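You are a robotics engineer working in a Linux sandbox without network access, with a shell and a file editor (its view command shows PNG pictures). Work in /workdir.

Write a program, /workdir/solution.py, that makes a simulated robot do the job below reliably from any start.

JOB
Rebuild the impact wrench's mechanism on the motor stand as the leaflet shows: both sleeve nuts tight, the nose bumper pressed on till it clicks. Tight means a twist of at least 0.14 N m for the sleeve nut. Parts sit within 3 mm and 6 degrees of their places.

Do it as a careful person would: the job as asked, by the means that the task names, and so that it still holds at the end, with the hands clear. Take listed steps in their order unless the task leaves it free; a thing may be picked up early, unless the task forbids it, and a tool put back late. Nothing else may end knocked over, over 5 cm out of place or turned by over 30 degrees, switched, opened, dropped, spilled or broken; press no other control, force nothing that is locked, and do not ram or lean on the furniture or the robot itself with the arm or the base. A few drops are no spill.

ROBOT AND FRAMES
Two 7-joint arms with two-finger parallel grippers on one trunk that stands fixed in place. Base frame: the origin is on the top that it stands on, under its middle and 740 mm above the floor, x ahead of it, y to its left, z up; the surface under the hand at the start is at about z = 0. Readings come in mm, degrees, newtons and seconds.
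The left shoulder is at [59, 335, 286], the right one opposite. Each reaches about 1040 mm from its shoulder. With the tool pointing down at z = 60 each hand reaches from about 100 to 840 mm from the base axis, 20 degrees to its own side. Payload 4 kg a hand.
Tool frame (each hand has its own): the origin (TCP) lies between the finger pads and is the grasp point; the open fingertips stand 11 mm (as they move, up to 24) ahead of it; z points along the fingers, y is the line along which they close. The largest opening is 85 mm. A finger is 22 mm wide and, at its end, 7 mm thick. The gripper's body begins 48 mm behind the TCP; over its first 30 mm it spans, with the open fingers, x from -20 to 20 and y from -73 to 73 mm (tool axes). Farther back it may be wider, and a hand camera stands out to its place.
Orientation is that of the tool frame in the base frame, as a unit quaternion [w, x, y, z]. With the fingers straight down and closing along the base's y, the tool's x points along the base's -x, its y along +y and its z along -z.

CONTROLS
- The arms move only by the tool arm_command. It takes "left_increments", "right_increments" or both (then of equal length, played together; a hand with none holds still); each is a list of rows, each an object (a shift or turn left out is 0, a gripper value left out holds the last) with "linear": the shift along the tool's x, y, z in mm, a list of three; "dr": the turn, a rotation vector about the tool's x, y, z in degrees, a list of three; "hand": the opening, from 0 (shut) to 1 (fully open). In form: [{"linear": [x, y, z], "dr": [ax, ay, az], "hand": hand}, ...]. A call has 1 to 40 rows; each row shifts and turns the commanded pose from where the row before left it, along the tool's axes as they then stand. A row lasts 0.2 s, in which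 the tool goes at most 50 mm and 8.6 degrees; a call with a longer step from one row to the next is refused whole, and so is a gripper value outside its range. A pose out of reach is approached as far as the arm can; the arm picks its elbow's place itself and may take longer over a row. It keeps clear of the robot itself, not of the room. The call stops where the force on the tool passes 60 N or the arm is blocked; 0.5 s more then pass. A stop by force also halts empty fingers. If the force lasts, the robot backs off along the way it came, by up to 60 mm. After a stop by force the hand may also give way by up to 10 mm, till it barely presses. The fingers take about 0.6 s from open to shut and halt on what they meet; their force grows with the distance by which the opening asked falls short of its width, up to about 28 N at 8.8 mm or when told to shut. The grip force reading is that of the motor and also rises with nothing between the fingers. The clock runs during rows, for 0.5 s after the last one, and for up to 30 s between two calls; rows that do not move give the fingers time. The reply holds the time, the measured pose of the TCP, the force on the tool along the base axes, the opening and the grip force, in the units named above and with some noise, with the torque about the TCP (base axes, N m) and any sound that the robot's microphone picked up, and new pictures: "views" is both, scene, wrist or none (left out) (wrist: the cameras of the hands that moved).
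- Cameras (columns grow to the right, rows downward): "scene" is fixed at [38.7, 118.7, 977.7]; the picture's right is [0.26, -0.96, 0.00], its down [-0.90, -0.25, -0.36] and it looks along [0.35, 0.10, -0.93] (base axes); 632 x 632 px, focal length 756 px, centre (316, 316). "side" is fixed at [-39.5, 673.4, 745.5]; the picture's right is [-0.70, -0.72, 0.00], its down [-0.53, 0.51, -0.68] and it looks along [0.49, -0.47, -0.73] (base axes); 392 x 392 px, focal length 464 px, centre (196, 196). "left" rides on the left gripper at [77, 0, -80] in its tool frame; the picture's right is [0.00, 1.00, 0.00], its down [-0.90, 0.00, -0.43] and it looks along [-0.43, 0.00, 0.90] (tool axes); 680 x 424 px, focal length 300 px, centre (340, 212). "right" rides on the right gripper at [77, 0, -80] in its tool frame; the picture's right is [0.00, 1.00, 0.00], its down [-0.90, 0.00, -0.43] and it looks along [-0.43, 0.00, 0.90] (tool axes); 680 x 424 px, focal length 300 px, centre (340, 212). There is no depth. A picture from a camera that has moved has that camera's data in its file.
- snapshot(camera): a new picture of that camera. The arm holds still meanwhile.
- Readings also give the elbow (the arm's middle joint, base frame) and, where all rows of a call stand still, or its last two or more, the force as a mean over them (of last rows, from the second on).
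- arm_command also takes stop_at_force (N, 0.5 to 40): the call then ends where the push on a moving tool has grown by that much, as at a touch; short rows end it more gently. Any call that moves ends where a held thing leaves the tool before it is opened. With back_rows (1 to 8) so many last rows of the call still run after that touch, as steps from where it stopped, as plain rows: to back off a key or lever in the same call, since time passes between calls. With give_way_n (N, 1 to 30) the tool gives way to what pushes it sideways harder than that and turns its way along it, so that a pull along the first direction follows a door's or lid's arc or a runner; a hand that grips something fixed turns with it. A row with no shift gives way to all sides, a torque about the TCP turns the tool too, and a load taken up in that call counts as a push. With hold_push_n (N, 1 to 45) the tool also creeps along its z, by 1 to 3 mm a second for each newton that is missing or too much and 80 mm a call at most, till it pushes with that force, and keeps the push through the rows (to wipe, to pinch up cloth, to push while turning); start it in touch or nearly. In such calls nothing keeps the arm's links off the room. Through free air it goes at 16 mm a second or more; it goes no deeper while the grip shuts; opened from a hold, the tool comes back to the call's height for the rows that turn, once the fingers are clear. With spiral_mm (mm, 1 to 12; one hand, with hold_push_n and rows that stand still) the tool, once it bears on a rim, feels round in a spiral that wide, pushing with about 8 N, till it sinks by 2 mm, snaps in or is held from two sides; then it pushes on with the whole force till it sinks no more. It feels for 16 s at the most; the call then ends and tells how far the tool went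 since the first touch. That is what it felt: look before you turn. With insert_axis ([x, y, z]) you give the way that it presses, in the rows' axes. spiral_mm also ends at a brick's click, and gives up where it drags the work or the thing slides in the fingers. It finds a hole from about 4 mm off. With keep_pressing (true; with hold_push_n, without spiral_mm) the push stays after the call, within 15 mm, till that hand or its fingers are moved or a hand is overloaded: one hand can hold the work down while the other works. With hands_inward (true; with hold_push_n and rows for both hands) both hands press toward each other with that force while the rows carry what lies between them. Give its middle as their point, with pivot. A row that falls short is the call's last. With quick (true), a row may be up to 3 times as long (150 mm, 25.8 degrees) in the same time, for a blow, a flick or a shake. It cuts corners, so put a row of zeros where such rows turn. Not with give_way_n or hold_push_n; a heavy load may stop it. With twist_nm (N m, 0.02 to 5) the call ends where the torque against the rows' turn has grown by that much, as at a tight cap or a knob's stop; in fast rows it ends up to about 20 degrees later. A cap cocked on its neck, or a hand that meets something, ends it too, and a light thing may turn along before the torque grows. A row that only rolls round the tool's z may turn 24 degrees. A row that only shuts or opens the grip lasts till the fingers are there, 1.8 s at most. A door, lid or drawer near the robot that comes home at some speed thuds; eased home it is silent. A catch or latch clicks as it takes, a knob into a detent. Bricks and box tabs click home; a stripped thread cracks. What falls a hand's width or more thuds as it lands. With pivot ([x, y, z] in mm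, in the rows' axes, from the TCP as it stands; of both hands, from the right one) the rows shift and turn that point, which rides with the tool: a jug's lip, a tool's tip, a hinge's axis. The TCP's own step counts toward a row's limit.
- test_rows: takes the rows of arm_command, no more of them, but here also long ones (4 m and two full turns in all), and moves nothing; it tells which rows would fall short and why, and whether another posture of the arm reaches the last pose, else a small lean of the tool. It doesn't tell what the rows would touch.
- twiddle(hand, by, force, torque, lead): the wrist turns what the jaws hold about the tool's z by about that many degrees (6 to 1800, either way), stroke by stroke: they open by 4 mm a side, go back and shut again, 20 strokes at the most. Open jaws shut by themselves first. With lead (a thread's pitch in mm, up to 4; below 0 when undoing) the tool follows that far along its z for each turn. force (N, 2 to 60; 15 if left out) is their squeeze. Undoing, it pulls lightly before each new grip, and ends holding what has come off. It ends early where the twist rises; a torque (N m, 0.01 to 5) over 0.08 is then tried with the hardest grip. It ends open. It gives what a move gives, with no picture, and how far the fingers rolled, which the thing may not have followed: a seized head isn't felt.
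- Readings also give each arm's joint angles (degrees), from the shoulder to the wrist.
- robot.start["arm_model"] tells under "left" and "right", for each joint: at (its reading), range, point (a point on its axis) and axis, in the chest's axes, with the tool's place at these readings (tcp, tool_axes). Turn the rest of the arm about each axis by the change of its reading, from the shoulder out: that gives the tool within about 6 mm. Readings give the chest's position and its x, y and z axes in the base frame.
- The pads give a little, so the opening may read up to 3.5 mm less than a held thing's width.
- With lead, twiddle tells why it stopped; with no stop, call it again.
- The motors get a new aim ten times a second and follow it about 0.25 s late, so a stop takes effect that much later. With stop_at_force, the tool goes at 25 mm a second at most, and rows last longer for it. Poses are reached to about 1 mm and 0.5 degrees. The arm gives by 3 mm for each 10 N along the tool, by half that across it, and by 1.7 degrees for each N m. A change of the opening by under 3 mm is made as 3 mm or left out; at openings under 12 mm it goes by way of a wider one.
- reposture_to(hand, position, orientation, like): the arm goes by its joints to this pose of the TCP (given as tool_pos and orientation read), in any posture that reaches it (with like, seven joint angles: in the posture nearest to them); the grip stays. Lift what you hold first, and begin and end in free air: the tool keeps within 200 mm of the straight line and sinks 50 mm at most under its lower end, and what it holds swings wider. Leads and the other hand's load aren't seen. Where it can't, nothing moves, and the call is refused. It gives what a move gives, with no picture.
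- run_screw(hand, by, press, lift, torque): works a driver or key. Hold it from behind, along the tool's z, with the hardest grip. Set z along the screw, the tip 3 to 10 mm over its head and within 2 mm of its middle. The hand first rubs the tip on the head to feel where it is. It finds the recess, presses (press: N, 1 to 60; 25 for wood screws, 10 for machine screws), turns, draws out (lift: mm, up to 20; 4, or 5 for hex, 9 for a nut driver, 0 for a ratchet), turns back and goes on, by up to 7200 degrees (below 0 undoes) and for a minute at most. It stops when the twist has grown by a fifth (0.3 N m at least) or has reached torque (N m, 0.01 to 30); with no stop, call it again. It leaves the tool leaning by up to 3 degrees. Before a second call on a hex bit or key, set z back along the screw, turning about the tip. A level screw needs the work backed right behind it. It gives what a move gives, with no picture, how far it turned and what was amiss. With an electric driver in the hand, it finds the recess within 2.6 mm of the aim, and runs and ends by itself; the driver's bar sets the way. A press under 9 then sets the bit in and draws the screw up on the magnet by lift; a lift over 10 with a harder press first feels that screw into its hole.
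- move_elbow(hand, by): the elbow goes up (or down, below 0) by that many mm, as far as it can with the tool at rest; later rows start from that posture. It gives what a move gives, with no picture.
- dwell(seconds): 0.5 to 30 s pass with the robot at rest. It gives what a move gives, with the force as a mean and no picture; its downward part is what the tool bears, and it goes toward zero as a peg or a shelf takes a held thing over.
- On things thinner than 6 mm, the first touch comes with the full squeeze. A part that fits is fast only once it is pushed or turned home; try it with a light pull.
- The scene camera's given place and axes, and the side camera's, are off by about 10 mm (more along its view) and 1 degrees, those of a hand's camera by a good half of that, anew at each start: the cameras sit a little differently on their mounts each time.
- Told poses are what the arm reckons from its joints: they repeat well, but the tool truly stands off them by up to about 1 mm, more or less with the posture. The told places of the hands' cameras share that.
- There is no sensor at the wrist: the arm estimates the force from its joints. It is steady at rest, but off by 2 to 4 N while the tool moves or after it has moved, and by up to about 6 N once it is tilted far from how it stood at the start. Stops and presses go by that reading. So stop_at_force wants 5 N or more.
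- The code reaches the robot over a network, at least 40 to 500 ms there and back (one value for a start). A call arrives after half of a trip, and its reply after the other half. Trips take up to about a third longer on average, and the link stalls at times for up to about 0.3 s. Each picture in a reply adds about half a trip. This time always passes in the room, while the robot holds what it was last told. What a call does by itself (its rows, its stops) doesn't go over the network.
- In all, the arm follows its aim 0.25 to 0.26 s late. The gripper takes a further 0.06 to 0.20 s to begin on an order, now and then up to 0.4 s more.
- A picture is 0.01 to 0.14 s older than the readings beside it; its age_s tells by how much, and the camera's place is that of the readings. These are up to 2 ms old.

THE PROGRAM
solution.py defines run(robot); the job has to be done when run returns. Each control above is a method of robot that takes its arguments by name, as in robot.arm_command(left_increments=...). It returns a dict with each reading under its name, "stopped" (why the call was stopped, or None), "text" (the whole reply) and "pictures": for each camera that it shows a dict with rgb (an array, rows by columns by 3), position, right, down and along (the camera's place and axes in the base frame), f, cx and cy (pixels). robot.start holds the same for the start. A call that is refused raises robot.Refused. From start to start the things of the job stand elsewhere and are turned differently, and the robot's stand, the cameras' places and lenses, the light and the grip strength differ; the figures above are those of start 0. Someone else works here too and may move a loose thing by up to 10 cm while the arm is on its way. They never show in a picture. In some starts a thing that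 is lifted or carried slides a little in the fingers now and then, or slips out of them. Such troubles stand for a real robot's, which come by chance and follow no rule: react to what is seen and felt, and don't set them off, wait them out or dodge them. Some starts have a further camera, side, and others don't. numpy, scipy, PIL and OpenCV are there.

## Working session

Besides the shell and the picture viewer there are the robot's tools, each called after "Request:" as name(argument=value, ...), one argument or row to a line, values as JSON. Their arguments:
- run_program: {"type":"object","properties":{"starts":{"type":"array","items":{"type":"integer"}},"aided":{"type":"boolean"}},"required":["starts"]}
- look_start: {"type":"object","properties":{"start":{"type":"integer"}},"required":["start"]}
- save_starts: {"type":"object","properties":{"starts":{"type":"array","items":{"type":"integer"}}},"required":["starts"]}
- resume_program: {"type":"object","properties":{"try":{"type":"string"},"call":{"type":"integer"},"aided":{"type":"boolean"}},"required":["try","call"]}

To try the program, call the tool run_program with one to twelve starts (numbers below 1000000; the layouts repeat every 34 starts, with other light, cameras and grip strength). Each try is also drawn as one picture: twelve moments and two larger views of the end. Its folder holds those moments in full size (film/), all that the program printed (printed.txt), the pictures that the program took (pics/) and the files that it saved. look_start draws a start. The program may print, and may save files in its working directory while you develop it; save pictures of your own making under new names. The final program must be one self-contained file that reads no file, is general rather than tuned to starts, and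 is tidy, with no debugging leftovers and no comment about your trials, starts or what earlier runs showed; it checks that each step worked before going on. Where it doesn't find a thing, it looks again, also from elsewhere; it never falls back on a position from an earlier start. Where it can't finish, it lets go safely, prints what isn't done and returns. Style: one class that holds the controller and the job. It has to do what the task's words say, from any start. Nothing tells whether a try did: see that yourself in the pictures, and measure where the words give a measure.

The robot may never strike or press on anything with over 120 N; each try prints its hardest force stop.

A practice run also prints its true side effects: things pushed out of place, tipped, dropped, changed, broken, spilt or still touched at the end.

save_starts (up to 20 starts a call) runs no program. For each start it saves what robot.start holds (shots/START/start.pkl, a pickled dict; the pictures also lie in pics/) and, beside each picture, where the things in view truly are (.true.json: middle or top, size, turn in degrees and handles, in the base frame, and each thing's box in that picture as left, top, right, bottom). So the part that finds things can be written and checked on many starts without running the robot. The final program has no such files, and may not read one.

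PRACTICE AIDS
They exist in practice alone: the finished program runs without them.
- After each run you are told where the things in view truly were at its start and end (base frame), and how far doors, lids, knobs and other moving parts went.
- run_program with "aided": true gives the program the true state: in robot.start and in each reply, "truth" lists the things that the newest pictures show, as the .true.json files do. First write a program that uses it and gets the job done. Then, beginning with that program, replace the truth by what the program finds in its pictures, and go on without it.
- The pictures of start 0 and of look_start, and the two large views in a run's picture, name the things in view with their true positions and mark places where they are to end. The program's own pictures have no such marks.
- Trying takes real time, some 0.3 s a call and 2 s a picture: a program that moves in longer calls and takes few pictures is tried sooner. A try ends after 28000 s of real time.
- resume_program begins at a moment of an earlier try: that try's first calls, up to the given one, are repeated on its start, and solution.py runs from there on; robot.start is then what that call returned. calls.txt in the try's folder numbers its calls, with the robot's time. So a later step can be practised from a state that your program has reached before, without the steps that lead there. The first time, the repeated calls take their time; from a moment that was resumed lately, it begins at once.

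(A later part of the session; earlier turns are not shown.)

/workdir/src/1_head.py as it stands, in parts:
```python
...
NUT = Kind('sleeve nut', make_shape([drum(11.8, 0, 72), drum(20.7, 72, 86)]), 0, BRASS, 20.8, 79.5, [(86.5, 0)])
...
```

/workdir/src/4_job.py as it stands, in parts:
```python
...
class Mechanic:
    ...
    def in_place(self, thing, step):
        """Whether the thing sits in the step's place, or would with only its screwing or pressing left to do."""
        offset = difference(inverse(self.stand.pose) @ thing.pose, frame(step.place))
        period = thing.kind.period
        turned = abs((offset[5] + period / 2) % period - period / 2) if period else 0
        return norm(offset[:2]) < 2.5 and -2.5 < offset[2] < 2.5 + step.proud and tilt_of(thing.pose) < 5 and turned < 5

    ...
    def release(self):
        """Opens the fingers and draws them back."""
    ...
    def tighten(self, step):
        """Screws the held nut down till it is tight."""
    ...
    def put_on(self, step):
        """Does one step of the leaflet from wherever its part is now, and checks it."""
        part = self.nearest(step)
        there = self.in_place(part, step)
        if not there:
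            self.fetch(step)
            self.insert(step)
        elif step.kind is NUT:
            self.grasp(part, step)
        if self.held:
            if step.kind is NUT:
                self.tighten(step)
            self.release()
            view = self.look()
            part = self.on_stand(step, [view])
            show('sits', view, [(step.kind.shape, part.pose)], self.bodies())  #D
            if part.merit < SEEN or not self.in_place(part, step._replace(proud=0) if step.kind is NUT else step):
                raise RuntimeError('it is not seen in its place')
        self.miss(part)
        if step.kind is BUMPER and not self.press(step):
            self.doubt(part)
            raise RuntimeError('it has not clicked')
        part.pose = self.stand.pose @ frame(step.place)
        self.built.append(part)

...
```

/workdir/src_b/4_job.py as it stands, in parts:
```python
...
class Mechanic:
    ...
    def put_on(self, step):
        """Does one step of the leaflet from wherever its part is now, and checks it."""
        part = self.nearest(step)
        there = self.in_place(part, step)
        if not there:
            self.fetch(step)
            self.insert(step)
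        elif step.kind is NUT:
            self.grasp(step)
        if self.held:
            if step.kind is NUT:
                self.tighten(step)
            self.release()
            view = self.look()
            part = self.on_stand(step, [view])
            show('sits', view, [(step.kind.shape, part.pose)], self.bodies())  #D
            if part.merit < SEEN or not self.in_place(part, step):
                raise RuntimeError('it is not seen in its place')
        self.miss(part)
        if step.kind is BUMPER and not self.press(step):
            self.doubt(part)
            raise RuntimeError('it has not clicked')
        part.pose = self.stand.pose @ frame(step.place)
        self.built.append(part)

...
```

```bash
cd /workdir && cat src/1_head.py src/2_arm.py
```

```text
"""Rebuilds an impact wrench's mechanism on its motor stand, as the leaflet shows.

The hand cameras are calibrated on a survey of the bench, and every thing is found by laying a model of its edges
on their pictures. Lengths are in mm, angles in degrees, and a pose is a 4 x 4 matrix.
"""
import itertools
from collections import namedtuple
from contextlib import suppress
from functools import lru_cache
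from types import SimpleNamespace

import cv2
import numpy as np
from numpy.linalg import inv as inverse, norm
from scipy.linalg import block_diag
from scipy.sparse import coo_matrix
from scipy.sparse.csgraph import connected_components
from scipy.spatial.transform import Rotation

# ---------------------------------------------------------------- geometry

X, Y, Z = np.eye(3)


def unit(vectors):
    return vectors / np.maximum(norm(vectors, axis=-1, keepdims=True), 1e-9)


def turn(axis, degrees):
    return Rotation.from_rotvec(np.radians(degrees)[..., None] * axis).as_matrix()


def frame(place=(0, 0, 0), axes=np.eye(3)):
    pose = np.zeros(np.broadcast_shapes(np.shape(place)[:-1], np.shape(axes)[:-2]) + (4, 4))
    pose[..., :3, :3], pose[..., :3, 3], pose[..., 3, 3] = axes, place, 1
    return pose


def apply(pose, points):
    """The points (3 or n x 3) as the pose, or each of several poses, places them."""
    turned = points @ np.swapaxes(pose[..., :3, :3], -1, -2)
    return turned + (pose[..., :3, 3] if np.ndim(points) == 1 else pose[..., None, :3, 3])


def raised(pose, height):
    return frame(Z * height) @ pose


def backed(pose, way):
    return pose @ frame(-Z * way)


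def nudged(pose, step, centre):
    """The pose shifted by step[:3] and turned about the centre by step[3:]; or one such pose for each step."""
    spin = Rotation.from_rotvec(step[..., 3:], degrees=True).as_matrix()
    return frame(centre + step[..., :3] + spin @ (pose[:3, 3] - centre), spin @ pose[:3, :3])


def difference(pose, other):
    """The shift and the turn that lead from the other pose to this one."""
    return np.r_[pose[:3, 3] - other[:3, 3], Rotation.from_matrix(pose[:3, :3] @ other[:3, :3].T).as_rotvec(degrees=True)]


def pointing_down(yaw, pitch=0.0):
    """Tool axes with the camera facing along `yaw` and the fingers swung that way by `pitch`."""
    return turn(Z, yaw) @ turn(Y, 180.0 - pitch)


def tilt_of(pose):
    return np.degrees(np.arccos(np.clip(pose[..., 2, 2], -1, 1)))


def combinations(*values):
    return np.stack(np.meshgrid(*values, indexing='ij'), -1).reshape(-1, len(values)).astype(float)


# ---------------------------------------------------------------- shapes

Block = namedtuple('Block', 'length width corner low high x y taper solid', defaults=(0, 0, 0, True))


def drum(diameter, low, high, x=0, y=0, taper=0):
    return Block(diameter, diameter, diameter / 2, low, high, x, y, taper)


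def bore(*measures):
    return drum(*measures)._replace(solid=False)


def distance(blocks, points):
    """Signed distance of the points from the body that the blocks make up."""
    x, y, z = np.moveaxis(points, -1, 0)
    result = np.full(x.shape, 1e3, points.dtype)
    for b in blocks:
        u, v = abs(x - b.x) - (b.length / 2 - b.corner), abs(y - b.y) - (b.width / 2 - b.corner)
        side = np.sqrt(np.maximum(u, 0) ** 2 + np.maximum(v, 0) ** 2) + np.minimum(np.maximum(u, v), 0) - b.corner
        if b.taper:
            side = side - b.taper * (z - b.low) / (b.high - b.low)
        own = np.maximum(side, np.maximum(b.low - z, z - b.high))
        result = np.minimum(result, own) if b.solid else np.maximum(result, -own)
    return result


def corners(block, grow=0.0):
    size = np.array([block.length, block.width, block.high - block.low]) + 2 * grow
    return combinations(*[(-0.5, 0.5)] * 3) * size + [block.x, block.y, (block.low + block.high) / 2]


def outline(block, grow, pitch):
    """Evenly spread points round a block, with the outline's direction at each."""
    angles = np.radians(np.arange(0, 361, 3.0)) + 1e-3
    normals = np.c_[np.cos(angles), np.sin(angles)]
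    inner = np.array([block.length, block.width]) / 2 - block.corner
    points = np.sign(normals) * inner + normals * (block.corner + grow)
    run = np.r_[0, np.cumsum(norm(np.diff(points, axis=0), axis=1))]
    count = max(8, int(run[-1] / pitch))
    at = (np.arange(count) + 0.5) * run[-1] / count
    here, ahead = (np.c_[np.interp(s, run, points[:, 0]), np.interp(s, run, points[:, 1])] for s in (at, at + 0.01))
    return zip(here + [block.x, block.y], unit(ahead - here))


def make_shape(blocks, pitch=2.0):
    """A body with samples of its edges. A sample with a radius stands for the outline of a round wall."""
    rows = []
    for b in blocks:
        for z, grow in ((b.low, 0), (b.high, b.taper)):
            rows += [(*point, z, *tangent, 0, 0) for point, tangent in outline(b, grow, pitch)]
        for z in np.arange(b.low + pitch / 2, b.high, pitch):
            if b.corner == 0:
                rows += [(b.x + i * b.length, b.y + j * b.width, z, *Z, 0) for i in (-0.5, 0.5) for j in (-0.5, 0.5)]
            elif b.solid and b.length == 2 * b.corner and not b.taper:
                rows += [(b.x, b.y, z, *Z, side * b.corner) for side in (-1, 1)]
    rows = np.array(rows, np.float32)
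    rows = rows[np.sort(np.unique(np.round(rows[:, [0, 1, 2, 6]], 1), axis=0, return_index=True)[1])]
    points, tangents, radii = rows[:, :3], rows[:, 3:6], rows[:, 6]
    across = np.where(tangents[:, 2:] == 0, Z, X)
    angles = np.radians(np.arange(7.5, 360, 15))[:, None, None]
    probes = points + 0.2 * (np.cos(angles) * across + np.sin(angles) * np.cross(across, tangents))
    filled = (distance(blocks, probes) < 0).sum(0)
    keep = (radii != 0) | ((filled % 24 > 0) & (abs(filled - 12) > 1))
    low, high = points.min(0), points.max(0)
    middle = np.round(low + high) / 2
    filling = np.random.default_rng(0).uniform(low, high, (3000, 3))
    depths = distance(blocks, filling)
    return SimpleNamespace(blocks=blocks, points=points[keep], tangents=tangents[keep], radii=radii[keep], pitch=pitch,
                           middle=middle, reach=float(norm(points - middle, axis=1).max()), rims=points[radii == 0],
                           core=filling[depths < -0.9][:60], balance=filling[depths < 0, 2].mean(), aspects=None)


# period: the turn after which the thing looks the same (0 if round); hue: how much warmer than the board its colour is;
# width, tip: its width where the fingers take it from above, and their tips' height on it;
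# lying: the tilts and rolls at which it rests when it has fallen over.
Kind = namedtuple('Kind', 'name shape period hue width tip lying', defaults=(0, 0, ()))
PINS = [(0, 14.5), (-12.56, -7.25), (12.56, -7.25)]
STUDS = [(-46, 0), (46, 0)]
GREY, BRASS, BLUE, BROWN = (-0.43, -0.05), (0.15, 2), (-2, -0.8), (-0.15, 0.2)
STAND_FOOT, STAND_PLATE = Block(144, 110, 10, 0, 14), Block(114, 66, 23.3, 63, 70)
STAND = Kind('motor stand', make_shape(
    [STAND_FOOT, drum(60, 14, 63), STAND_PLATE, drum(5, 70, 80)]
    + [drum(5, 70, 86.6, *at) for at in PINS] + [drum(6, 70, 87, *at) for at in STUDS], 3), 360, GREY)
PIN_HEADS = make_shape([drum(5, 70, 86.6, *at) for at in PINS], 1.5)
SUN = Kind('sun gear', make_shape([drum(11, 0, 12), bore(6.4, 0, 12)], 1), 0, BRASS, 11.6, 4, [(90, 0)])
PLANET = Kind('planet gear', make_shape([drum(14.9, 0, 12), bore(6.4, 0, 12)], 1.2), 0, GREY, 15.7, 3.5, [(90, 0)])
RING = Kind('ring gear', make_shape([drum(54.5, 0, 12), bore(47.6, 0, 12)]), 0, GREY, 54.5, 3.5)
SHAFT = Kind('cam shaft', make_shape(
    [drum(42, 0, 6), drum(13.8, 6, 54.4), drum(6.6, 54.4, 61.5)] + [bore(7.6, 0, 6, *at) for at in PINS]),
    120, GREY, 13.6, 34, [(107, 0)])
SEAT = Kind('spring seat', make_shape([drum(37, 0, 3.6), drum(19.8, 3.6, 13), bore(15, 0, 13)]),
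            0, BRASS, 20, 5.5, [(132, 0), (180, 0)])
SPRING = Kind('hammer spring', make_shape([drum(31.1, 0.7, 21.3), bore(23.4, 0.7, 21.3)]), 0, BLUE, 31.3, 9, [(90, 0)])
HAMMER = Kind('impact hammer', make_shape(
    [drum(46, 0, 22), bore(15.6, 0, 22)] + [Block(8.4, 13.6, 0, 22, 29, x) for x in (-18.2, 18.2)]),
    180, GREY, 46, 8, [(90, 0), (90, 60), (90, 120), (180, 0)])
ANVIL = Kind('anvil', make_shape(
    [drum(22, 0, 7.8), Block(9.4, 46, 0, 0, 7.8), drum(18, 7.8, 33), Block(12.4, 12.4, 0, 33, 49), bore(7.6, 0, 8)]),
    180, GREY, 18, 17, [(94, 0)])
BUSHING = Kind('bronze bushing', make_shape([drum(26, 0, 11), bore(19.8, 0, 11)]), 0, BRASS, 26, 3.5, [(90, 0)])
CASE = Kind('hammer case', make_shape(
    [drum(61, 0, 80), Block(112, 19, 9.5, 0, 5), drum(61, 80, 84, taper=-6.8), drum(33.2, 84, 96), bore(57, 0, 78),
     bore(19, 78, 96)] + [bore(9, 0, 5, *at) for at in STUDS], 3), 180, GREY, 33, 86, [(90, 66), (90, 90), (90, 114)])
NUT = Kind('sleeve nut', make_shape([drum(11.8, 0, 72), drum(20.7, 72, 86)]), 0, BRASS, 20.8, 79.5, [(86.5, 0)])
BUMPER = Kind('nose bumper', make_shape([drum(42, 0.3, 12.6), bore(35, 0.3, 12.6)]), 0, BROWN, 42, 5)
REVERSIBLE = (SUN, PLANET, RING, SPRING, BUSHING, BUMPER)
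BOARD_TOP = 12.0
BOARD_SLAB = Block(280, 720, 0, 0, BOARD_TOP)
BOARD = make_shape([BOARD_SLAB], 12)
LEAFLET = make_shape([Block(300, 418, 0, -4, 0, 150)], 8)
# The heap of cloth without its loose rim, which a hand may brush.
CLOTH = make_shape([drum(140, 0, 50, 12, 2), drum(120, 0, 115, -12, -2), drum(120, 115, 140, -12, -2, -20)], 30)
# The walls stand this far ahead of the board's middle and to its right.
FAR_WALL, SIDE_WALL = 385, 620
WALLS = make_shape([Block(100, 1400, 0, 0, 800, FAR_WALL + 50), Block(1000, 100, 0, 0, 800, 0, -SIDE_WALL - 50)], 100)
TRUNK = make_shape([Block(130, 120, 30, 0, 330), drum(96, 0, 330, 60, 330), drum(96, 0, 330, 60, -330)], 30)

# The leaflet's steps. place: where the part ends on the stand; gates: the heights at which it goes over something;
# proud: how far above its place it is brought, to be screwed or pressed down from there.
Step = namedtuple('Step', 'kind place gates proud', defaults=(0,))
STEPS = [Step(SUN, (0, 0, 70), (88, 81)), *[Step(PLANET, (*at, 70), (88,)) for at in PINS],
         Step(RING, (0, 0, 70), (88, 82)), Step(SHAFT, (0, 0, 82), (88,)), Step(SEAT, (0, 0, 88), (144, 137)),
         Step(SPRING, (0, 0, 91.6), (144, 101)), Step(HAMMER, (0, 0, 113.6), (144, 137)),
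         Step(ANVIL, (0, 0, 136.5), (144,)), Step(BUSHING, (0, 0, 144.3), (186, 170)),
         Step(CASE, (0, 0, 70), (186, 143, 108, 91)), *[Step(NUT, (*at, 76), (88,), 6) for at in STUDS],
         Step(BUMPER, (0, 0, 154), (186, 166), 6)]
NUT_LEAD, NUT_TWIST, BUMPER_SQUASHED = 1.0, 0.25, 31

# ---------------------------------------------------------------- arm and gripper

SIDE = {'left': 1, 'right': -1}
OPEN, STANDOFF = 85.0, 60.0
CAMERA = frame([77, 0, -80], turn(Y, -25.48) @ turn(Z, 90))
# Tool poses for the survey by the left hand, mirrored for the right one: x, y, z, yaw, pitch.
SURVEY = [(470, 300, 270, 25, -5), (450, 180, 260, 10, -8), (430, 40, 250, -20, -15), (330, -20, 250, 80, -25),
          (250, 60, 240, 150, -20), (250, 110, 240, 200, -12), (300, 240, 250, 175, 0), (300, 310, 250, 140, 5),
          (340, 335, 250, 100, 15), (400, 335, 250, 60, 2), (380, 130, 250, 100, -20), (330, 290, 240, 85, -12)]


def fingertip(width):
    """How far the fingertips stand ahead of the TCP at this opening."""
    return np.sqrt(57.15 ** 2 - (width / 2 - 5.3) ** 2) - 32.4


@lru_cache(None)
def gripper(width):
    """The hand at this opening (whole mm) in the tool frame: its shape, and points on its surface."""
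    half, tip = width / 2, float(fingertip(width))
    fingers = [Block(length, thick, 0, tip - high, tip - low, 0, side * (half + inner + thick / 2))
               for length, inner, thick, low, high in ((22, 0, 7, 0, 37.5), (18, 7, 6.5, 7, 37), (38, 0, 31, 37, 58))
               for side in (-1, 1)]
    body = [Block(40, min(148, width + 100), 0, -78, min(-48, tip - 58)),
            Block(40, min(148, 129 + 0.3 * width), 0, -78, -52),
            drum(90, -365, -72), Block(36, 46, 0, -115, -72, -48), Block(55, 28, 0, -110, -70, 72),
            Block(60, 96, 0, -175, -130, 60)]
    points = []
    for block, pitch in zip(fingers + body, [3, 3, 4, 4, 8, 8] + [14] * 6):
        rim = np.array([point for point, _ in outline(block, 0, pitch)])
        rim = rim if block.corner else np.r_[rim, corners(block)[::2, :2]]
        levels = np.linspace(block.low, block.high, 2 + int((block.high - block.low) / (4 * pitch)))
        points += [np.c_[rim, np.full(len(rim), z)] for z in levels]
    return make_shape(fingers, 20), np.vstack(points).astype(np.float32)


def reserve(points):
    """The room kept round points of the hand: the farther back from the fingertips, the more."""
    return np.clip(0.08 * (10 - points[:, 2]), 0, 12)


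def grip_poses(rows, width):
    """Tool poses in a thing's frame. A row gives the yaw and pitch, how far the fingers stand aside from a point on
    the thing's axis, that point's height, and how far the fingertips reach past it."""
    yaw, pitch, aside, height, inset = rows.T
    return frame(height[:, None] * Z, pointing_down(yaw, pitch)) @ frame(-np.c_[aside, 0 * aside, fingertip(width) - inset])


def centred(hold):
    """A round thing's pose in the tool frame, once the fingers have closed on it."""
    axis = hold[:3, 2]
    axes = Rotation.align_vectors([axis * [1, 0, 1]], [axis])[0].as_matrix() @ hold[:3, :3]
    return frame(hold[:3, 3] * [1, 0, 1], axes)


def leanings(thing):
    """The angles at which the thing may be let go: those from which it falls upright, and as a last resort on its side."""
    shape = thing.kind.shape
    tipping = np.degrees(np.arctan2(shape.blocks[0].corner, shape.balance))
    sideways = [tilt for tilt, _ in thing.kind.lying[:1] if tilt_of(thing.pose) > 60]
    return np.array([0] + [lean for lean in (8, 15, 22, 30, 38, 50, 62, 70) if lean < tipping - 8] + sideways)


def leant(shape, grip, lean):
    """The thing's pose just over the floor, leaning so as to spare the hand some of its tilt."""
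    return resting(shape, turn(unit(np.cross(grip[:3, 2], -Z)), lean), np.zeros((1, 2)), 1.2)[0]


def headroom(shape, grip, width, leans):
    """The hand's clearance over the floor as it puts the thing down at each lean."""
    points = gripper(round(width + 8))[1]
    heights = apply(np.array([leant(shape, grip, lean) @ grip for lean in leans]), points)[..., 2]
    return (2 * heights - reserve(points)).min(1)


def slanting_grips(thing):
    """For each round stretch of the thing: its width, and grips on it that can put the thing down, with their merits."""
    shape, leans = thing.kind.shape, leanings(thing)
    for block in shape.blocks:
        length = block.high - block.low
        if block.solid and 10 < block.length == 2 * block.corner and not block.taper:
            heights = np.linspace(block.low, block.high, 5)[1:4] if length > 10 else [block.low + length / 2]
            rows = combinations([0], range(-140, 141, 10), [0, -6, 6], heights, [1, 3, 6])
            grips = grip_poses(rows, block.length)
            clear = np.array([headroom(shape, grip, block.length, leans) > 4 for grip in grips])
            lean = leans[clear.argmax(1)]
            merits = (0.05 * min(length, 30) - 0.04 * abs(rows[:, 3] - shape.balance) - 0.15 * abs(rows[:, 2])
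                      - 6 * (rows[:, 4] < 3) - 0.1 * lean - 20 * (lean > 80) - 0.03 * abs(abs(rows[:, 1]) - lean))
            yaws = frame(axes=turn(Z, np.arange(0, 360, 15) + np.degrees(np.arctan2(thing.pose[2, 1], thing.pose[2, 0]))))
            grips = (yaws[:, None] @ grips[clear.any(1)]).reshape(-1, 4, 4)
            merits, tools = np.tile(merits[clear.any(1)], len(yaws)), thing.pose @ grips
            keep = (tilt_of(tools) > 105) & (abs(tools[:, 2, 1]) < 0.6)
            if keep.any():
                yield block.length, grips[keep], (merits + 0.03 * tilt_of(tools) - 3 * abs(tools[:, 2, 1]))[keep]


def read_arm(model, chest):
    """The arm's measures, from its model turned back to zero angles."""
    points = np.array(model['point'] + [model['tcp']], float) + chest
    axes = np.array(model['axis'] + model['tool_axes'], float)
    for joint in range(7):
        undo = turn(unit(axes[joint]), -model['at'][joint])
        points[joint + 1:] = (points[joint + 1:] - points[joint]) @ undo.T + points[joint]
        axes[joint + 1:] = axes[joint + 1:] @ undo.T
    upper, fore, hand = np.diff(points[1::2, 2])
    return SimpleNamespace(shoulder=np.r_[points[0, :2], points[1, 2]], upper=upper, fore=fore, hand=hand, wall=-np.inf,
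                           signs=np.round(axes[:7].sum(1)), tool=axes[7:], range=np.array(model['range']))


def posture(arm, poses):
    """For each tool pose, with the elbow up: the joint angles, the slack (the angle left to the nearest limit,
    singularity or wall) and the elbow's distance from the wall."""
    wrist = poses[:, :3, 3] - poses[:, :3, 2] * arm.hand - arm.shoulder
    span, upper, fore = norm(wrist, axis=1), arm.upper, arm.fore
    swing = np.arctan2(wrist[:, 1], wrist[:, 0])
    lean = np.arccos(wrist[:, 2] / span) - np.arccos(np.clip((upper ** 2 + span ** 2 - fore ** 2) / (2 * upper * span), -1, 1))
    bend = np.arccos(np.clip((span ** 2 - upper ** 2 - fore ** 2) / (2 * upper * fore), -1, 1))
    rest = Rotation.from_euler('ZY', np.c_[swing, lean + bend]).inv() * Rotation.from_matrix(poses[:, :3, :3] @ arm.tool)
    angles = np.degrees(np.c_[swing, lean, 0 * swing, bend, rest.as_euler('ZYZ')])
    joints = angles * arm.signs
    gap = arm.shoulder[1] + upper * np.sin(lean) * np.sin(swing) - arm.wall
    limits = np.c_[joints - arm.range[:, 0], arm.range[:, 1] - joints, 115 - abs(angles[:, 0]), angles[:, 1] + 30,
                   angles[:, 3] - 15, angles[:, 5] - 5, (gap - 85) / 2]
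    return SimpleNamespace(joints=joints, slack=limits.min(1), gap=gap)


def sweep(start, goal, step, long_way=False):
    """Poses along the straight line to the goal; the tool rolls about its own axis the short or the long way."""
    downright = [Rotation.align_vectors([pose[:3, 2]], [-Z])[0] for pose in (start, goal)]
    first, last = (lean.inv().as_matrix() @ pose[:3, :3] for lean, pose in zip(downright, (start, goal)))
    roll = Rotation.from_matrix(last @ first.T).as_rotvec(degrees=True)[2]
    roll -= 360 * np.sign(roll) * long_way
    leans = [lean.as_rotvec() for lean in downright]
    way = goal[:3, 3] - start[:3, 3]
    count = int(max(norm(way) / step, (abs(roll) + np.degrees(norm(leans[1] - leans[0]))) / 8)) + 1
    share = np.arange(1, count + 1) / count
    axes = Rotation.from_rotvec(leans[0] + share[:, None] * (leans[1] - leans[0])).as_matrix() @ turn(Z, share * roll)
    return frame(start[:3, 3] + share[:, None] * way, axes @ first)
```

```bash
cd /workdir && python3 - <<'E'
p='src/4_job.py'
s=open(p).read()
s=s.replace("""                self.tighten(step)
            self.release()
""","""                self.tighten(step)
                step = step._replace(proud=0)
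            self.release()
""")
s=s.replace("not self.in_place(part, step._replace(proud=0) if step.kind is NUT else step):","not self.in_place(part, step):")
open(p,'w').write(s)
E
python3 build.py && cat src/dev_tail.py | head -80; cat src/3_vision.py
```

```text
dev 1618 lines
import pickle, time, traceback
np.set_printoptions(suppress=True, linewidth=200, precision=2)
LOG = open('log.txt', 'w')
COUNT = [0]


def log(*a):
    print(*a, file=LOG, flush=True)


def trace(job, control, a, aim):
    r, h = job.reading, job.hand
    rows = a.get(h + '_increments', [])
    opts = {k: v for k, v in a.items() if k not in (h + '_increments', 'hand', 'position', 'orientation', 'like')}
    log('   >', r['clock'], h[0], control[:7], len(rows), opts or '', job.tool()[:3, 3].round(1), '' if aim is None else difference(job.tool(), aim).round(1), 'F', r[h + '_ft_force'], 'Tz', r[h + '_wrist_torque'][2], 'w', r[h + '_width'], r[h + '_gripper_force'],
        'j', [round(v) for v in r[h + '_joint angles']], (r['stopped'] or '').replace('; the commanded pose is now the measured one', '').replace('the force on the tool changed by as much as was asked; the commanded pose now lies on the row\'s line, as far along as the tool got', 'touch'), r.get('heard') or '')


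def slim(view):
    return dict(rgb=np.uint8(view.image * 255 + .5), pose=view.pose, f=view.f, centre=view.centre, hand=view.hand, free=view.free.astype(bool))


def keep_views(name, views):
    COUNT[0] += 1
    pickle.dump([slim(v) for v in views], open(f'{COUNT[0]:03d}_{name}.pk', 'wb'))


def show(name, view, bodies, others=()):
    COUNT[0] += 1
    name = f'{COUNT[0]:03d}_{name}'
    log('  pic', name)
    edges = [project(view, apply(pose, visible_edges(shape, pose, view, others)[0])) for shape, pose in bodies]
    pickle.dump(dict(view=slim(view), edges=edges, poses=[p for _, p in bodies], others=[(s.blocks and [tuple(b) for b in s.blocks], p) for s, p in others]), open(name + '.pk', 'wb'))


TRUTH = [None]


def true_hold(job):
    if TRUTH[0]:
        pose = job.tool() @ job.hold
        c = apply(pose, job.held.kind.shape.middle)
        mine = [t for t in TRUTH[0] if job.held.kind.name in t['name']]
        if mine:
            t = min(mine, key=lambda t: norm(np.array(t['centre']) - c))
            log('  true', (np.array(t['centre']) - c).round(1), 'tilt', t.get('tilt'), round(float(tilt_of(pose))), 'yaw', t.get('yaw'))


class Spy:
    def __init__(self, robot):
        self._r = robot

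    def __getattr__(self, name):
        return getattr(self._r, name)

    def snapshot(self, **a):
        r = self._r.snapshot(**a)
        TRUTH[0] = r.get('truth')
        return r


_run = run


def run(robot):
    try:
        _run(Spy(robot))
    except Exception:
        log(traceback.format_exc())
        print(traceback.format_exc()[-600:])

# ---------------------------------------------------------------- pictures

# A picture made ready for fitting. free: the pixels that count; open: those whose edges are yet to be explained.
View = namedtuple('View', 'image pose f centre hand free open field')


def lookup(image, pixels):
    """The image's values at these pixels; zero outside it."""
    flat = np.ascontiguousarray(pixels, np.float32).reshape(-1, 2)
    values = cv2.remap(image, np.resize(flat, (len(flat) // 1024 + 1, 1024, 2)), None, cv2.INTER_LINEAR)
    return values.reshape(-1, *image.shape[2:])[:len(flat)].reshape(pixels.shape[:-1] + image.shape[2:])


def project(view, points):
    local = (points - view.pose[:3, 3]) @ view.pose[:3, :3]
    return local[..., :2] / np.maximum(local[..., 2:], 1.0) * view.f + view.centre


def rays(view, pixels):
    return unit(np.c_[(pixels - view.centre) / view.f, np.ones(len(pixels))] @ view.pose[:3, :3].T)


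def edge_field(image):
    """Each pixel's edge direction as a doubled-angle vector, of length near 1 where the contrast is good."""
    smooth = np.log(cv2.GaussianBlur(image, (0, 0), 0.7) + 0.25)
    u, v = cv2.Sobel(smooth, -1, 1, 0) / 8, cv2.Sobel(smooth, -1, 0, 1) / 8
    uu, vv, uv = (u * u).mean(2), (v * v).mean(2), (u * v).mean(2)
    return cv2.GaussianBlur(np.dstack([vv - uu, -2 * uv]) / (uu + vv + 0.025 ** 2)[..., None], (0, 0), 1.0)


def make_view(image, pose, f, centre, hand, free):
    field = np.dstack([edge_field(image), free]) * free[..., None]
    return View(image, pose, f, centre, hand, free, free, field)


def coarse(view):
    """The view with its edges blurred, at half the size."""
    field = cv2.pyrDown(cv2.GaussianBlur(view.field, (0, 0), 2.3))
    return view._replace(f=view.f / 2, centre=view.centre / 2, free=view.free[::2, ::2].copy(), field=field)


def views_of(point, views, count=6):
    """The nearest views that show this point."""
    showing = [view for view in views if lookup(view.free, project(view, point)) > 0]
    return sorted(showing, key=lambda view: norm(view.pose[:3, 3] - point))[:count]


def mosaic(views, places):
    """The colour that most views see at each of these points."""
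    colours = np.array([np.where(lookup(view.free, project(view, places))[:, None] > 0.99,
                                 lookup(view.image, project(view, places)), 2) for view in views])
    return np.take_along_axis(np.sort(colours, 0), (colours < 2).sum(0)[None] // 2, 0)[0]


def warmth(colours):
    return np.median(np.log((colours[:, 0] + 0.04) / (colours[:, 2] + 0.04)))


# ---------------------------------------------------------------- camera calibration

def match_features(views):
    """Follows spots of texture through the views: the view, the spot and the pixel of each sighting."""
    sift = cv2.SIFT_create(1500, contrastThreshold=0.008, enable_precise_upscale=True)
    pixels, marks = [], []
    for view in views:
        keys, mark = sift.detectAndCompute(np.uint8(255 * view.image.mean(2)), np.uint8(view.free))
        pixels.append(np.array([key.pt for key in keys]).reshape(-1, 2))
        marks.append(np.sqrt(mark / mark.sum(1, keepdims=True)) if keys else None)
    first = np.cumsum([0] + [len(found) for found in pixels])
    links = [np.zeros((2, 0), int)]
    for i, j in itertools.combinations(np.flatnonzero(np.diff(first) > 10), 2):
        alike = marks[i] @ marks[j].T
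        a, b = np.arange(len(alike)), alike.argmax(1)
        best = alike[a, b]
        mutual = best >= alike.max(0)[b]
        alike[a, b] = 0
        square = unit(np.cross(rays(views[i], pixels[i]), rays(views[j], pixels[j][b])))
        miss = abs(square @ (views[i].pose[:3, 3] - views[j].pose[:3, 3]))
        good = mutual & (1 - best < 0.55 * (1 - alike.max(1))) & (miss < 30)
        if good.sum() >= 6:
            links.append(np.stack([first[i] + a[good], first[j] + b[good]]))
    links = np.hstack(links)
    spot = connected_components(coo_matrix((np.ones(links.shape[1]), tuple(links)), shape=(first[-1],) * 2))[1]
    which = np.repeat(np.arange(len(views)), np.diff(first))
    count, distinct = np.bincount(spot), np.bincount(np.unique(np.stack([spot, which]), axis=1)[0])
    keep = ((count >= 3) & (count == distinct))[spot]
    return which[keep], np.unique(spot[keep], return_inverse=True)[1], np.vstack(pixels)[keep]


def summed(index, values, count):
    total = np.zeros((count,) + values.shape[1:])
    np.add.at(total, index, values)
    return total


def small_move(step):
    return frame(step[..., :3], Rotation.from_rotvec(step[..., 3:]).as_matrix())


def adjust_views(views):
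    """Bundle adjustment. Gives the views with their poses corrected, and each hand's camera error and its arm's offset."""
    which, spot, pixels = match_features(views)
    if len(spot) < 200:
        raise RuntimeError('the pictures show too little to calibrate the cameras')
    n, m, f, centre = len(views), spot.max() + 1, views[0].f, views[0].centre
    told = np.array([view.pose for view in views])
    ways = unit(np.einsum('kij,kj->ki', told[which, :3, :3], np.c_[(pixels - centre) / f, np.ones(len(pixels))]))
    across = np.eye(3) - ways[:, :, None] * ways[:, None]
    spots = np.linalg.solve(summed(spot, across, m) + 1e-4 * np.eye(3), summed(spot, across @ told[which, :3, 3:], m))[..., 0]
    shared = np.vstack([np.kron([view.hand == hand for hand in SIDE],
                                np.c_[np.eye(6), np.r_[view.pose[:3, :3].T, np.zeros((3, 3))]]) for view in views])
    shared_doubt = np.tile([10.0] * 3 + [0.012] * 3 + [1.0] * 3, 2) ** 2
    prior = inverse(shared * shared_doubt @ shared.T + np.diag(np.tile([0.4] * 3 + [0.001] * 3, n) ** 2))
    shifts = np.zeros((n, 6))
    for scale in np.maximum(12 * 0.7 ** np.arange(16), 0.8):
        poses = (told @ small_move(shifts))[which]
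        local = np.einsum('kij,ki->kj', poses[:, :3, :3], spots[spot] - poses[:, :3, 3])
        depth = np.maximum(local[:, 2:], 50)
        error = pixels - centre - f * local[:, :2] / depth
        weight = 1 / (1 + (error ** 2).sum(1) / scale ** 2) ** 2
        slope = f / depth[:, None] * (np.eye(2, 3) - (local[:, :2] / depth)[:, :, None] * Z)
        by_spot = slope @ poses[:, :3, :3].transpose(0, 2, 1)
        by_view = np.concatenate([-slope, np.cross(slope, local[:, None])], 2)
        spot_t, view_t = (by.transpose(0, 2, 1) * weight[:, None, None] for by in (by_spot, by_view))
        doubt = inverse(summed(spot, spot_t @ by_spot, m) + 1e-4 * np.eye(3))
        pull = summed(spot, spot_t @ error[..., None], m).ravel()
        mixed, eased = np.zeros((2, n, 6, m, 3))
        mixed[which, :, spot], eased[which, :, spot] = view_t @ by_spot, view_t @ by_spot @ doubt[spot]
        mixed, eased = mixed.reshape(6 * n, -1), eased.reshape(6 * n, -1)
        step = np.linalg.solve(block_diag(*summed(which, view_t @ by_view, n)) + prior - eased @ mixed.T,
                               summed(which, view_t @ error[..., None], n).ravel() - prior @ shifts.ravel() - eased @ pull)
        shifts += step.reshape(n, 6)
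        spots += (doubt @ (pull - step @ mixed).reshape(m, 3, 1))[..., 0]
    sink = BOARD_TOP - np.median(spots[abs(spots[:, 2] - BOARD_TOP) < 4, 2])
    views = [view._replace(pose=raised(view.pose @ small_move(shift), sink)) for view, shift in zip(views, shifts)]
    errors = (shared_doubt * (shared.T @ prior @ shifts.ravel())).reshape(2, 9)
    log('calibration', len(spot), round(sink, 2), errors[0] * ([1] * 3 + [1e3] * 3 + [1] * 3), errors[1] * ([1] * 3 + [1e3] * 3 + [1] * 3))  #D
    return views, {hand: (small_move(error[:6]), frame(error[6:] + Z * sink)) for hand, error in zip(SIDE, errors)}


# ---------------------------------------------------------------- laying shapes on pictures

# The least merit of a fit that finds a thing, and of one that bears out a part's place on the stand.
SURE, SEEN = 0.5, 0.22


def edge_points(shape, eye):
    """The shape's edge samples; those of round walls lie on the outline as seen from the eye, or from each eye."""
    way = eye[..., None, :2] - shape.points[:, :2]
    span = np.maximum(norm(way, axis=-1), 1e-3)
    share = np.minimum(abs(shape.radii) / span, 1)
    towards, aside = abs(shape.radii) * share / span, shape.radii * np.sqrt(1 - share ** 2) / span
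    x = shape.points[:, 0] + towards * way[..., 0] - aside * way[..., 1]
    y = shape.points[:, 1] + towards * way[..., 1] + aside * way[..., 0]
    return np.stack([x, y, np.broadcast_to(shape.points[:, 2], x.shape)], -1)


def hidden(shape, points, eye):
    """Whether the shape stands between each point and the eye."""
    way, points = np.float32(unit(eye - points)), np.float32(points)
    along = np.float32(np.maximum(((shape.middle - points) * way).sum(-1) - shape.reach, 0) + 0.5)
    blocked = np.zeros(points.shape[:-1], bool)
    for step in range(40):
        gap = distance(shape.blocks, points + way * along[..., None])
        blocked |= gap < -0.25
        along += np.maximum(gap, 0.5 + 0.1 * step)
    return blocked | (distance(shape.blocks, points) < -0.1)


def visible_edges(shape, pose, view, others):
    """The edge samples that this view shows past the other bodies: their points and their directions."""
    eye = view.pose[:3, 3]
    own_eye = apply(inverse(pose), eye)
    local = edge_points(shape, own_eye)
    points = apply(pose, local)
    seen = (lookup(view.free, project(view, points)) > 0.99) & ~hidden(shape, local, own_eye)
    way = apply(pose, shape.middle) - eye
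    for other, place in others:
        offset = apply(place, other.middle) - eye
        if norm(offset - np.clip(offset @ way / (way @ way), 0, 1) * way) < shape.reach + other.reach:
            back = inverse(place)
            seen[seen] = ~hidden(other, apply(back, points[seen]), apply(back, eye))
    return local[seen], shape.tangents[seen]


def without(view, bodies, covered=()):
    """The view with the edges of these bodies blanked, and all of what the covered ones hide."""
    keep = np.ones(view.free.shape, np.uint8)
    for shape, pose in bodies:
        local, tangents = visible_edges(shape, pose, view, ())
        ends = [project(view, apply(pose, local + way * shape.pitch * tangents)) for way in (-0.6, 0.6)]
        cv2.polylines(keep, list(np.int32(np.stack(ends, 1) + 0.5)), False, 0, 4)
    for shape, pose in covered:
        points = apply(pose, shape.rims)
        points = points[(points - view.pose[:3, 3]) @ view.pose[:3, 2] > 20]
        if len(points) > 2:
            cv2.fillConvexPoly(keep, cv2.convexHull(np.int32(project(view, points))), 0)
    return view._replace(field=view.field * np.float32(np.dstack([keep, keep, 0.5 + 0.5 * keep])), open=view.open * keep)


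def find_edges(view, pixels, normals, reach):
    """The offset to the likeliest edge of the picture along each normal, and that edge's contrast."""
    steps = np.arange(-np.ceil(2 * reach) - 1.5, np.ceil(2 * reach) + 1.6, 0.5)
    line = pixels[:, None] + normals[:, None] * steps[:, None]
    aside = normals[:, None, ::-1] * [1, -1]
    profile = sum(lookup(view.image, line + k * aside) for k in (-1, 0, 1)) / 3
    slope = np.sqrt(((profile[:, 2:] - profile[:, :-2]) ** 2).mean(-1))
    before, peak, after, steps = slope[:, :-2], slope[:, 1:-1], slope[:, 2:], steps[2:-2]
    merit = np.where((peak > before) & (peak >= after), peak / (peak + 0.06) * np.exp(-0.5 * (steps / reach) ** 2), 0)
    pick = np.arange(len(pixels)), merit.argmax(1)
    shift = 0.25 * (after - before)[pick] / np.maximum((2 * peak - before - after)[pick], 1e-6)
    offsets = steps[pick[1]] + np.clip(shift, -0.25, 0.25)
    return offsets, peak[pick] * (merit[pick] > 0) * lookup(view.open, pixels + normals * offsets[:, None])


def fit(shape, pose, views, doubt, reaches=(3, 2, 1.5, 1, 1), others=()):
    """Moves the pose, within its doubt (3 shifts, 3 turns), till the shape's edges lie on those of the pictures.

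    Gives the pose and the share of the edges that were met."""
    prior = np.diag(1 / np.square(np.array(doubt, float)))
    total = np.zeros(6)
    for count, reach in enumerate(reaches):
        if count % 3 == 0:
            edges = [(view, *visible_edges(shape, pose, view, others)) for view in views]
            edges = [entry for entry in edges if len(entry[1]) >= 5]
            if not edges:
                return pose, 0.0
        centre = apply(pose, shape.middle)
        found = []
        for view, local, tangents in edges:
            points = apply(pose, local)
            pixels = project(view, points)
            normals = unit(project(view, apply(pose, local + 0.1 * tangents)) - pixels)[:, ::-1] * [1, -1]
            slope = np.stack([((project(view, points + 0.1 * axis) - pixels) * normals).sum(1) * 10 for axis in (X, Y, Z)], 1)
            found.append(np.c_[slope, np.radians(np.cross(points - centre, slope)), *find_edges(view, pixels, normals, reach)])
        found = np.vstack(found)
        slope, offset, contrast = found[:, :6], found[:, 6], found[:, 7]
        step = np.zeros(6)
        for _ in range(4):
            weight = contrast ** 2 / (contrast ** 2 + 0.04 ** 2) / (1 + ((offset - slope @ step) / (0.6 * reach)) ** 2) ** 2
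            weighed = slope.T * weight * min(1, 50 * len(edges) / len(weight))
            step = np.linalg.solve(weighed @ slope + prior, weighed @ offset - prior @ total)
        pose, total = nudged(pose, step, centre), total + step
    return pose, float(weight.mean())


def aspects(shape):
    """For each direction of view, 64 edge samples that show, in an order that spreads any first few well."""
    if shape.aspects is None:
        rise, about = np.radians(combinations(range(6, 180, 12), range(-174, 180, 12))).T
        ways = np.c_[np.sin(rise) * np.cos(about), np.sin(rise) * np.sin(about), np.cos(rise)]
        eyes = shape.middle + max(300, 3 * shape.reach) * ways
        points = edge_points(shape, eyes)
        share = np.arange(64) * 0.618034 % 1
        picks = np.array([np.flatnonzero(seen)[(share * seen.sum()).astype(int)]
                          for seen in ~hidden(shape, points, eyes[:, None])])
        shape.aspects = np.float32(np.dstack([np.take_along_axis(points, picks[..., None], 1), shape.tangents[picks]]))
    return shape.aspects


def likeness(shape, poses, views, samples=64, nearest=6):
    """How well the edges in the nearest views bear out each of many poses, from about 0 to 1."""
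    middles = apply(poses, shape.middle)
    spans = np.array([norm(middles - view.pose[:3, 3], axis=1) for view in views])
    if shape.reach < 200:
        spans += 1e4 * np.array([lookup(view.free, project(view, middles)) < 1 for view in views])
    limit = np.minimum(np.sort(spans, 0)[min(nearest, len(views)) - 1], 650)
    total, count = np.zeros((2, len(poses)))
    for view, span in zip(views, spans):
        use = np.flatnonzero(span <= limit)
        local = np.float32(inverse(view.pose) @ poses[use])
        spin = local[:, :3, :3].transpose(0, 2, 1)
        eye = unit(-(spin @ local[:, :3, 3:])[..., 0] - shape.middle)
        rise = np.degrees(np.arccos(eye[:, 2] * 0.9999)) // 12
        about = (np.degrees(np.arctan2(eye[:, 1], eye[:, 0])) + 180) // 12 % 30
        edges = aspects(shape)[(rise * 30 + about).astype(int), :samples]
        points, tangents = edges[..., :3] @ spin + local[:, None, :3, 3], edges[..., 3:] @ spin
        slant = points[..., :2] / np.maximum(points[..., 2:], 1)
        u, v = np.moveaxis(tangents[..., :2] - slant * tangents[..., 2:], -1, 0)
        field = lookup(view.field, slant * view.f + np.float32(view.centre))
        total[use] += ((field[..., 0] * (u * u - v * v) + field[..., 1] * 2 * u * v) / (u * u + v * v + 1e-3)).sum(1)
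        count[use] += field[..., 2].sum(1)
    return total / (count + 0.25 * samples)


def likeliest(shape, groups, views):
    """Of the poses in all these groups, those that the views bear out best, the best first."""
    poses, scores, waiting = np.zeros((0, 4, 4)), np.zeros(0), []
    for group in itertools.chain(groups, [None]):
        waiting += [] if group is None else [group]
        if waiting and (group is None or sum(map(len, waiting)) > 40000):
            fresh, waiting = np.vstack(waiting), []
            scores = np.r_[scores, likeness(shape, fresh, views, 12, 2)]
            best = np.argsort(-scores)[:20000]
            poses, scores = np.r_[poses, fresh][best], scores[best]
    for samples, nearest in ((24, 4), (64, 6)):
        poses = poses[np.argsort(-likeness(shape, poses, views, samples, nearest))[:2000]]
    return poses


def resting(shape, axes, places, floor):
    """Poses with these axes, the shape's middle over each place and its lowest point on the floor."""
    heights = np.broadcast_to(floor - (shape.rims @ axes[2]).min(), len(places))
    return frame(np.c_[places - (axes @ shape.middle)[:2], heights], axes)


def beyond(pose, slab, places):
    """How far each place lies beyond the slab's four edges: +x, +y, -x, -y."""
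    local = (places - pose[:2, 3]) @ pose[:2, :2]
    return np.c_[local, -local] - np.tile([slab.length, slab.width], 2) / 2


def rest_poses(kind, places, slabs):
    """Groups of poses in which a thing can rest at these places: upright or fallen, flat or over a slab's edge.

    The slabs, each with its pose, stand on one another."""
    shape = kind.shape
    pace = 5 if shape.reach > 50 else 8 if shape.reach > 40 else 12
    upright = [turn(Z, yaw) for yaw in np.arange(0, kind.period or 1, pace)]
    fallen = [turn(Z, yaw) @ turn(Y, tilt) @ turn(Z, roll) for tilt, roll in kind.lying
              for yaw in np.arange(0, (kind.period or 1) if tilt == 180 else 180 if kind in REVERSIBLE else 360, pace)]
    leaning = [(tilt, axes) for tilt in (16, 27, 38) for axes in upright if shape.reach < 40]
    leaning += [(tilt, axes) for tilt in (8, 16) for axes in fallen if 30 < shape.reach < 50]
    floor, flat = 0, places
    for pose, slab in slabs:
        edges = beyond(pose, slab, places)
        if slab.low == 0:
            for side, outward in enumerate((pose[:3, 0], pose[:3, 1], -pose[:3, 0], -pose[:3, 1])):
                out, along = edges[:, side], np.delete(edges, side, 1).max(1)
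                near = places[(out > -3 - 0.2 * shape.reach) & (out < shape.reach) & (along < 5)]
                yield from (resting(shape, turn(np.cross(Z, outward), tilt) @ axes, near, floor) for tilt, axes in leaning)
            flat = flat[beyond(pose, slab, flat).max(1) > 0]
        yield from (resting(shape, axes, flat, floor) for axes in upright + fallen)
        floor, flat = pose[2, 3] + slab.high, places[edges.max(1) <= 0]
    yield from (resting(shape, axes, flat, floor) for axes in upright + fallen)


def busy_places(views, low, high, reach, pitch=2.5):
    """Places on a grid; where the grid is large, only those with many edges within this reach."""
    xs, ys = (np.arange(a, b, pitch) for a, b in zip(low, high))
    places = combinations(xs, ys)
    points = np.c_[places, np.full(len(places), 10)]
    total = 0
    for view in views:
        field = lookup(view.field, project(view, points))
        total += np.c_[np.hypot(field[:, 0], field[:, 1]), field[:, 2]] * (norm(points - view.pose[:3, 3], axis=1) < 520)[:, None]
    size = 2 * int(reach / pitch) + 1
    density = cv2.blur((total[:, 0] / (total[:, 1] + 0.5)).reshape(len(xs), -1), (size, size)).ravel()
    return places[np.argsort(-density)[:max(5000, len(places) // 5)]]


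def overlapping(one, other):
    """Whether two things would take up the same room; narrow bores count as filled."""
    for a, b in ((one, other), (other, one)):
        blocks = [block for block in a.kind.shape.blocks if block.solid or block.length > 30]
        points = np.r_[b.kind.shape.rims, b.kind.shape.core]
        if (distance(blocks, apply(inverse(a.pose) @ b.pose, points)) < -1).mean() > 0.04:
            return True
    return False


def fixtures(board, views):
    """The shapes and poses of the robot's trunk and of what stands round the board: walls, leaflet and cloth."""
    poses = frame(board[:3, 3] + combinations(np.arange(150, 180, 2), np.arange(-130, 130, 2), [0]), turn(Y, -60))
    found = [(TRUNK, np.eye(4)), (WALLS, board), (LEAFLET, poses[likeness(LEAFLET, poses, views, 64, 12).argmax()])]
    places = board[:3, 3] + combinations(range(-300, 300, 10), range(-700, 700, 10), [80])
    colours = mosaic(views, places)
    teal = places[colours[:, 1] > colours[:, 0]]
    if len(teal) > 100:
        found.append((CLOTH, frame(np.median(teal, 0) * [1, 1, 0])))
    log('leaflet, cloth', [pose[:3, 3] - board[:3, 3] for _, pose in found[2:]])  #D
    return found
```

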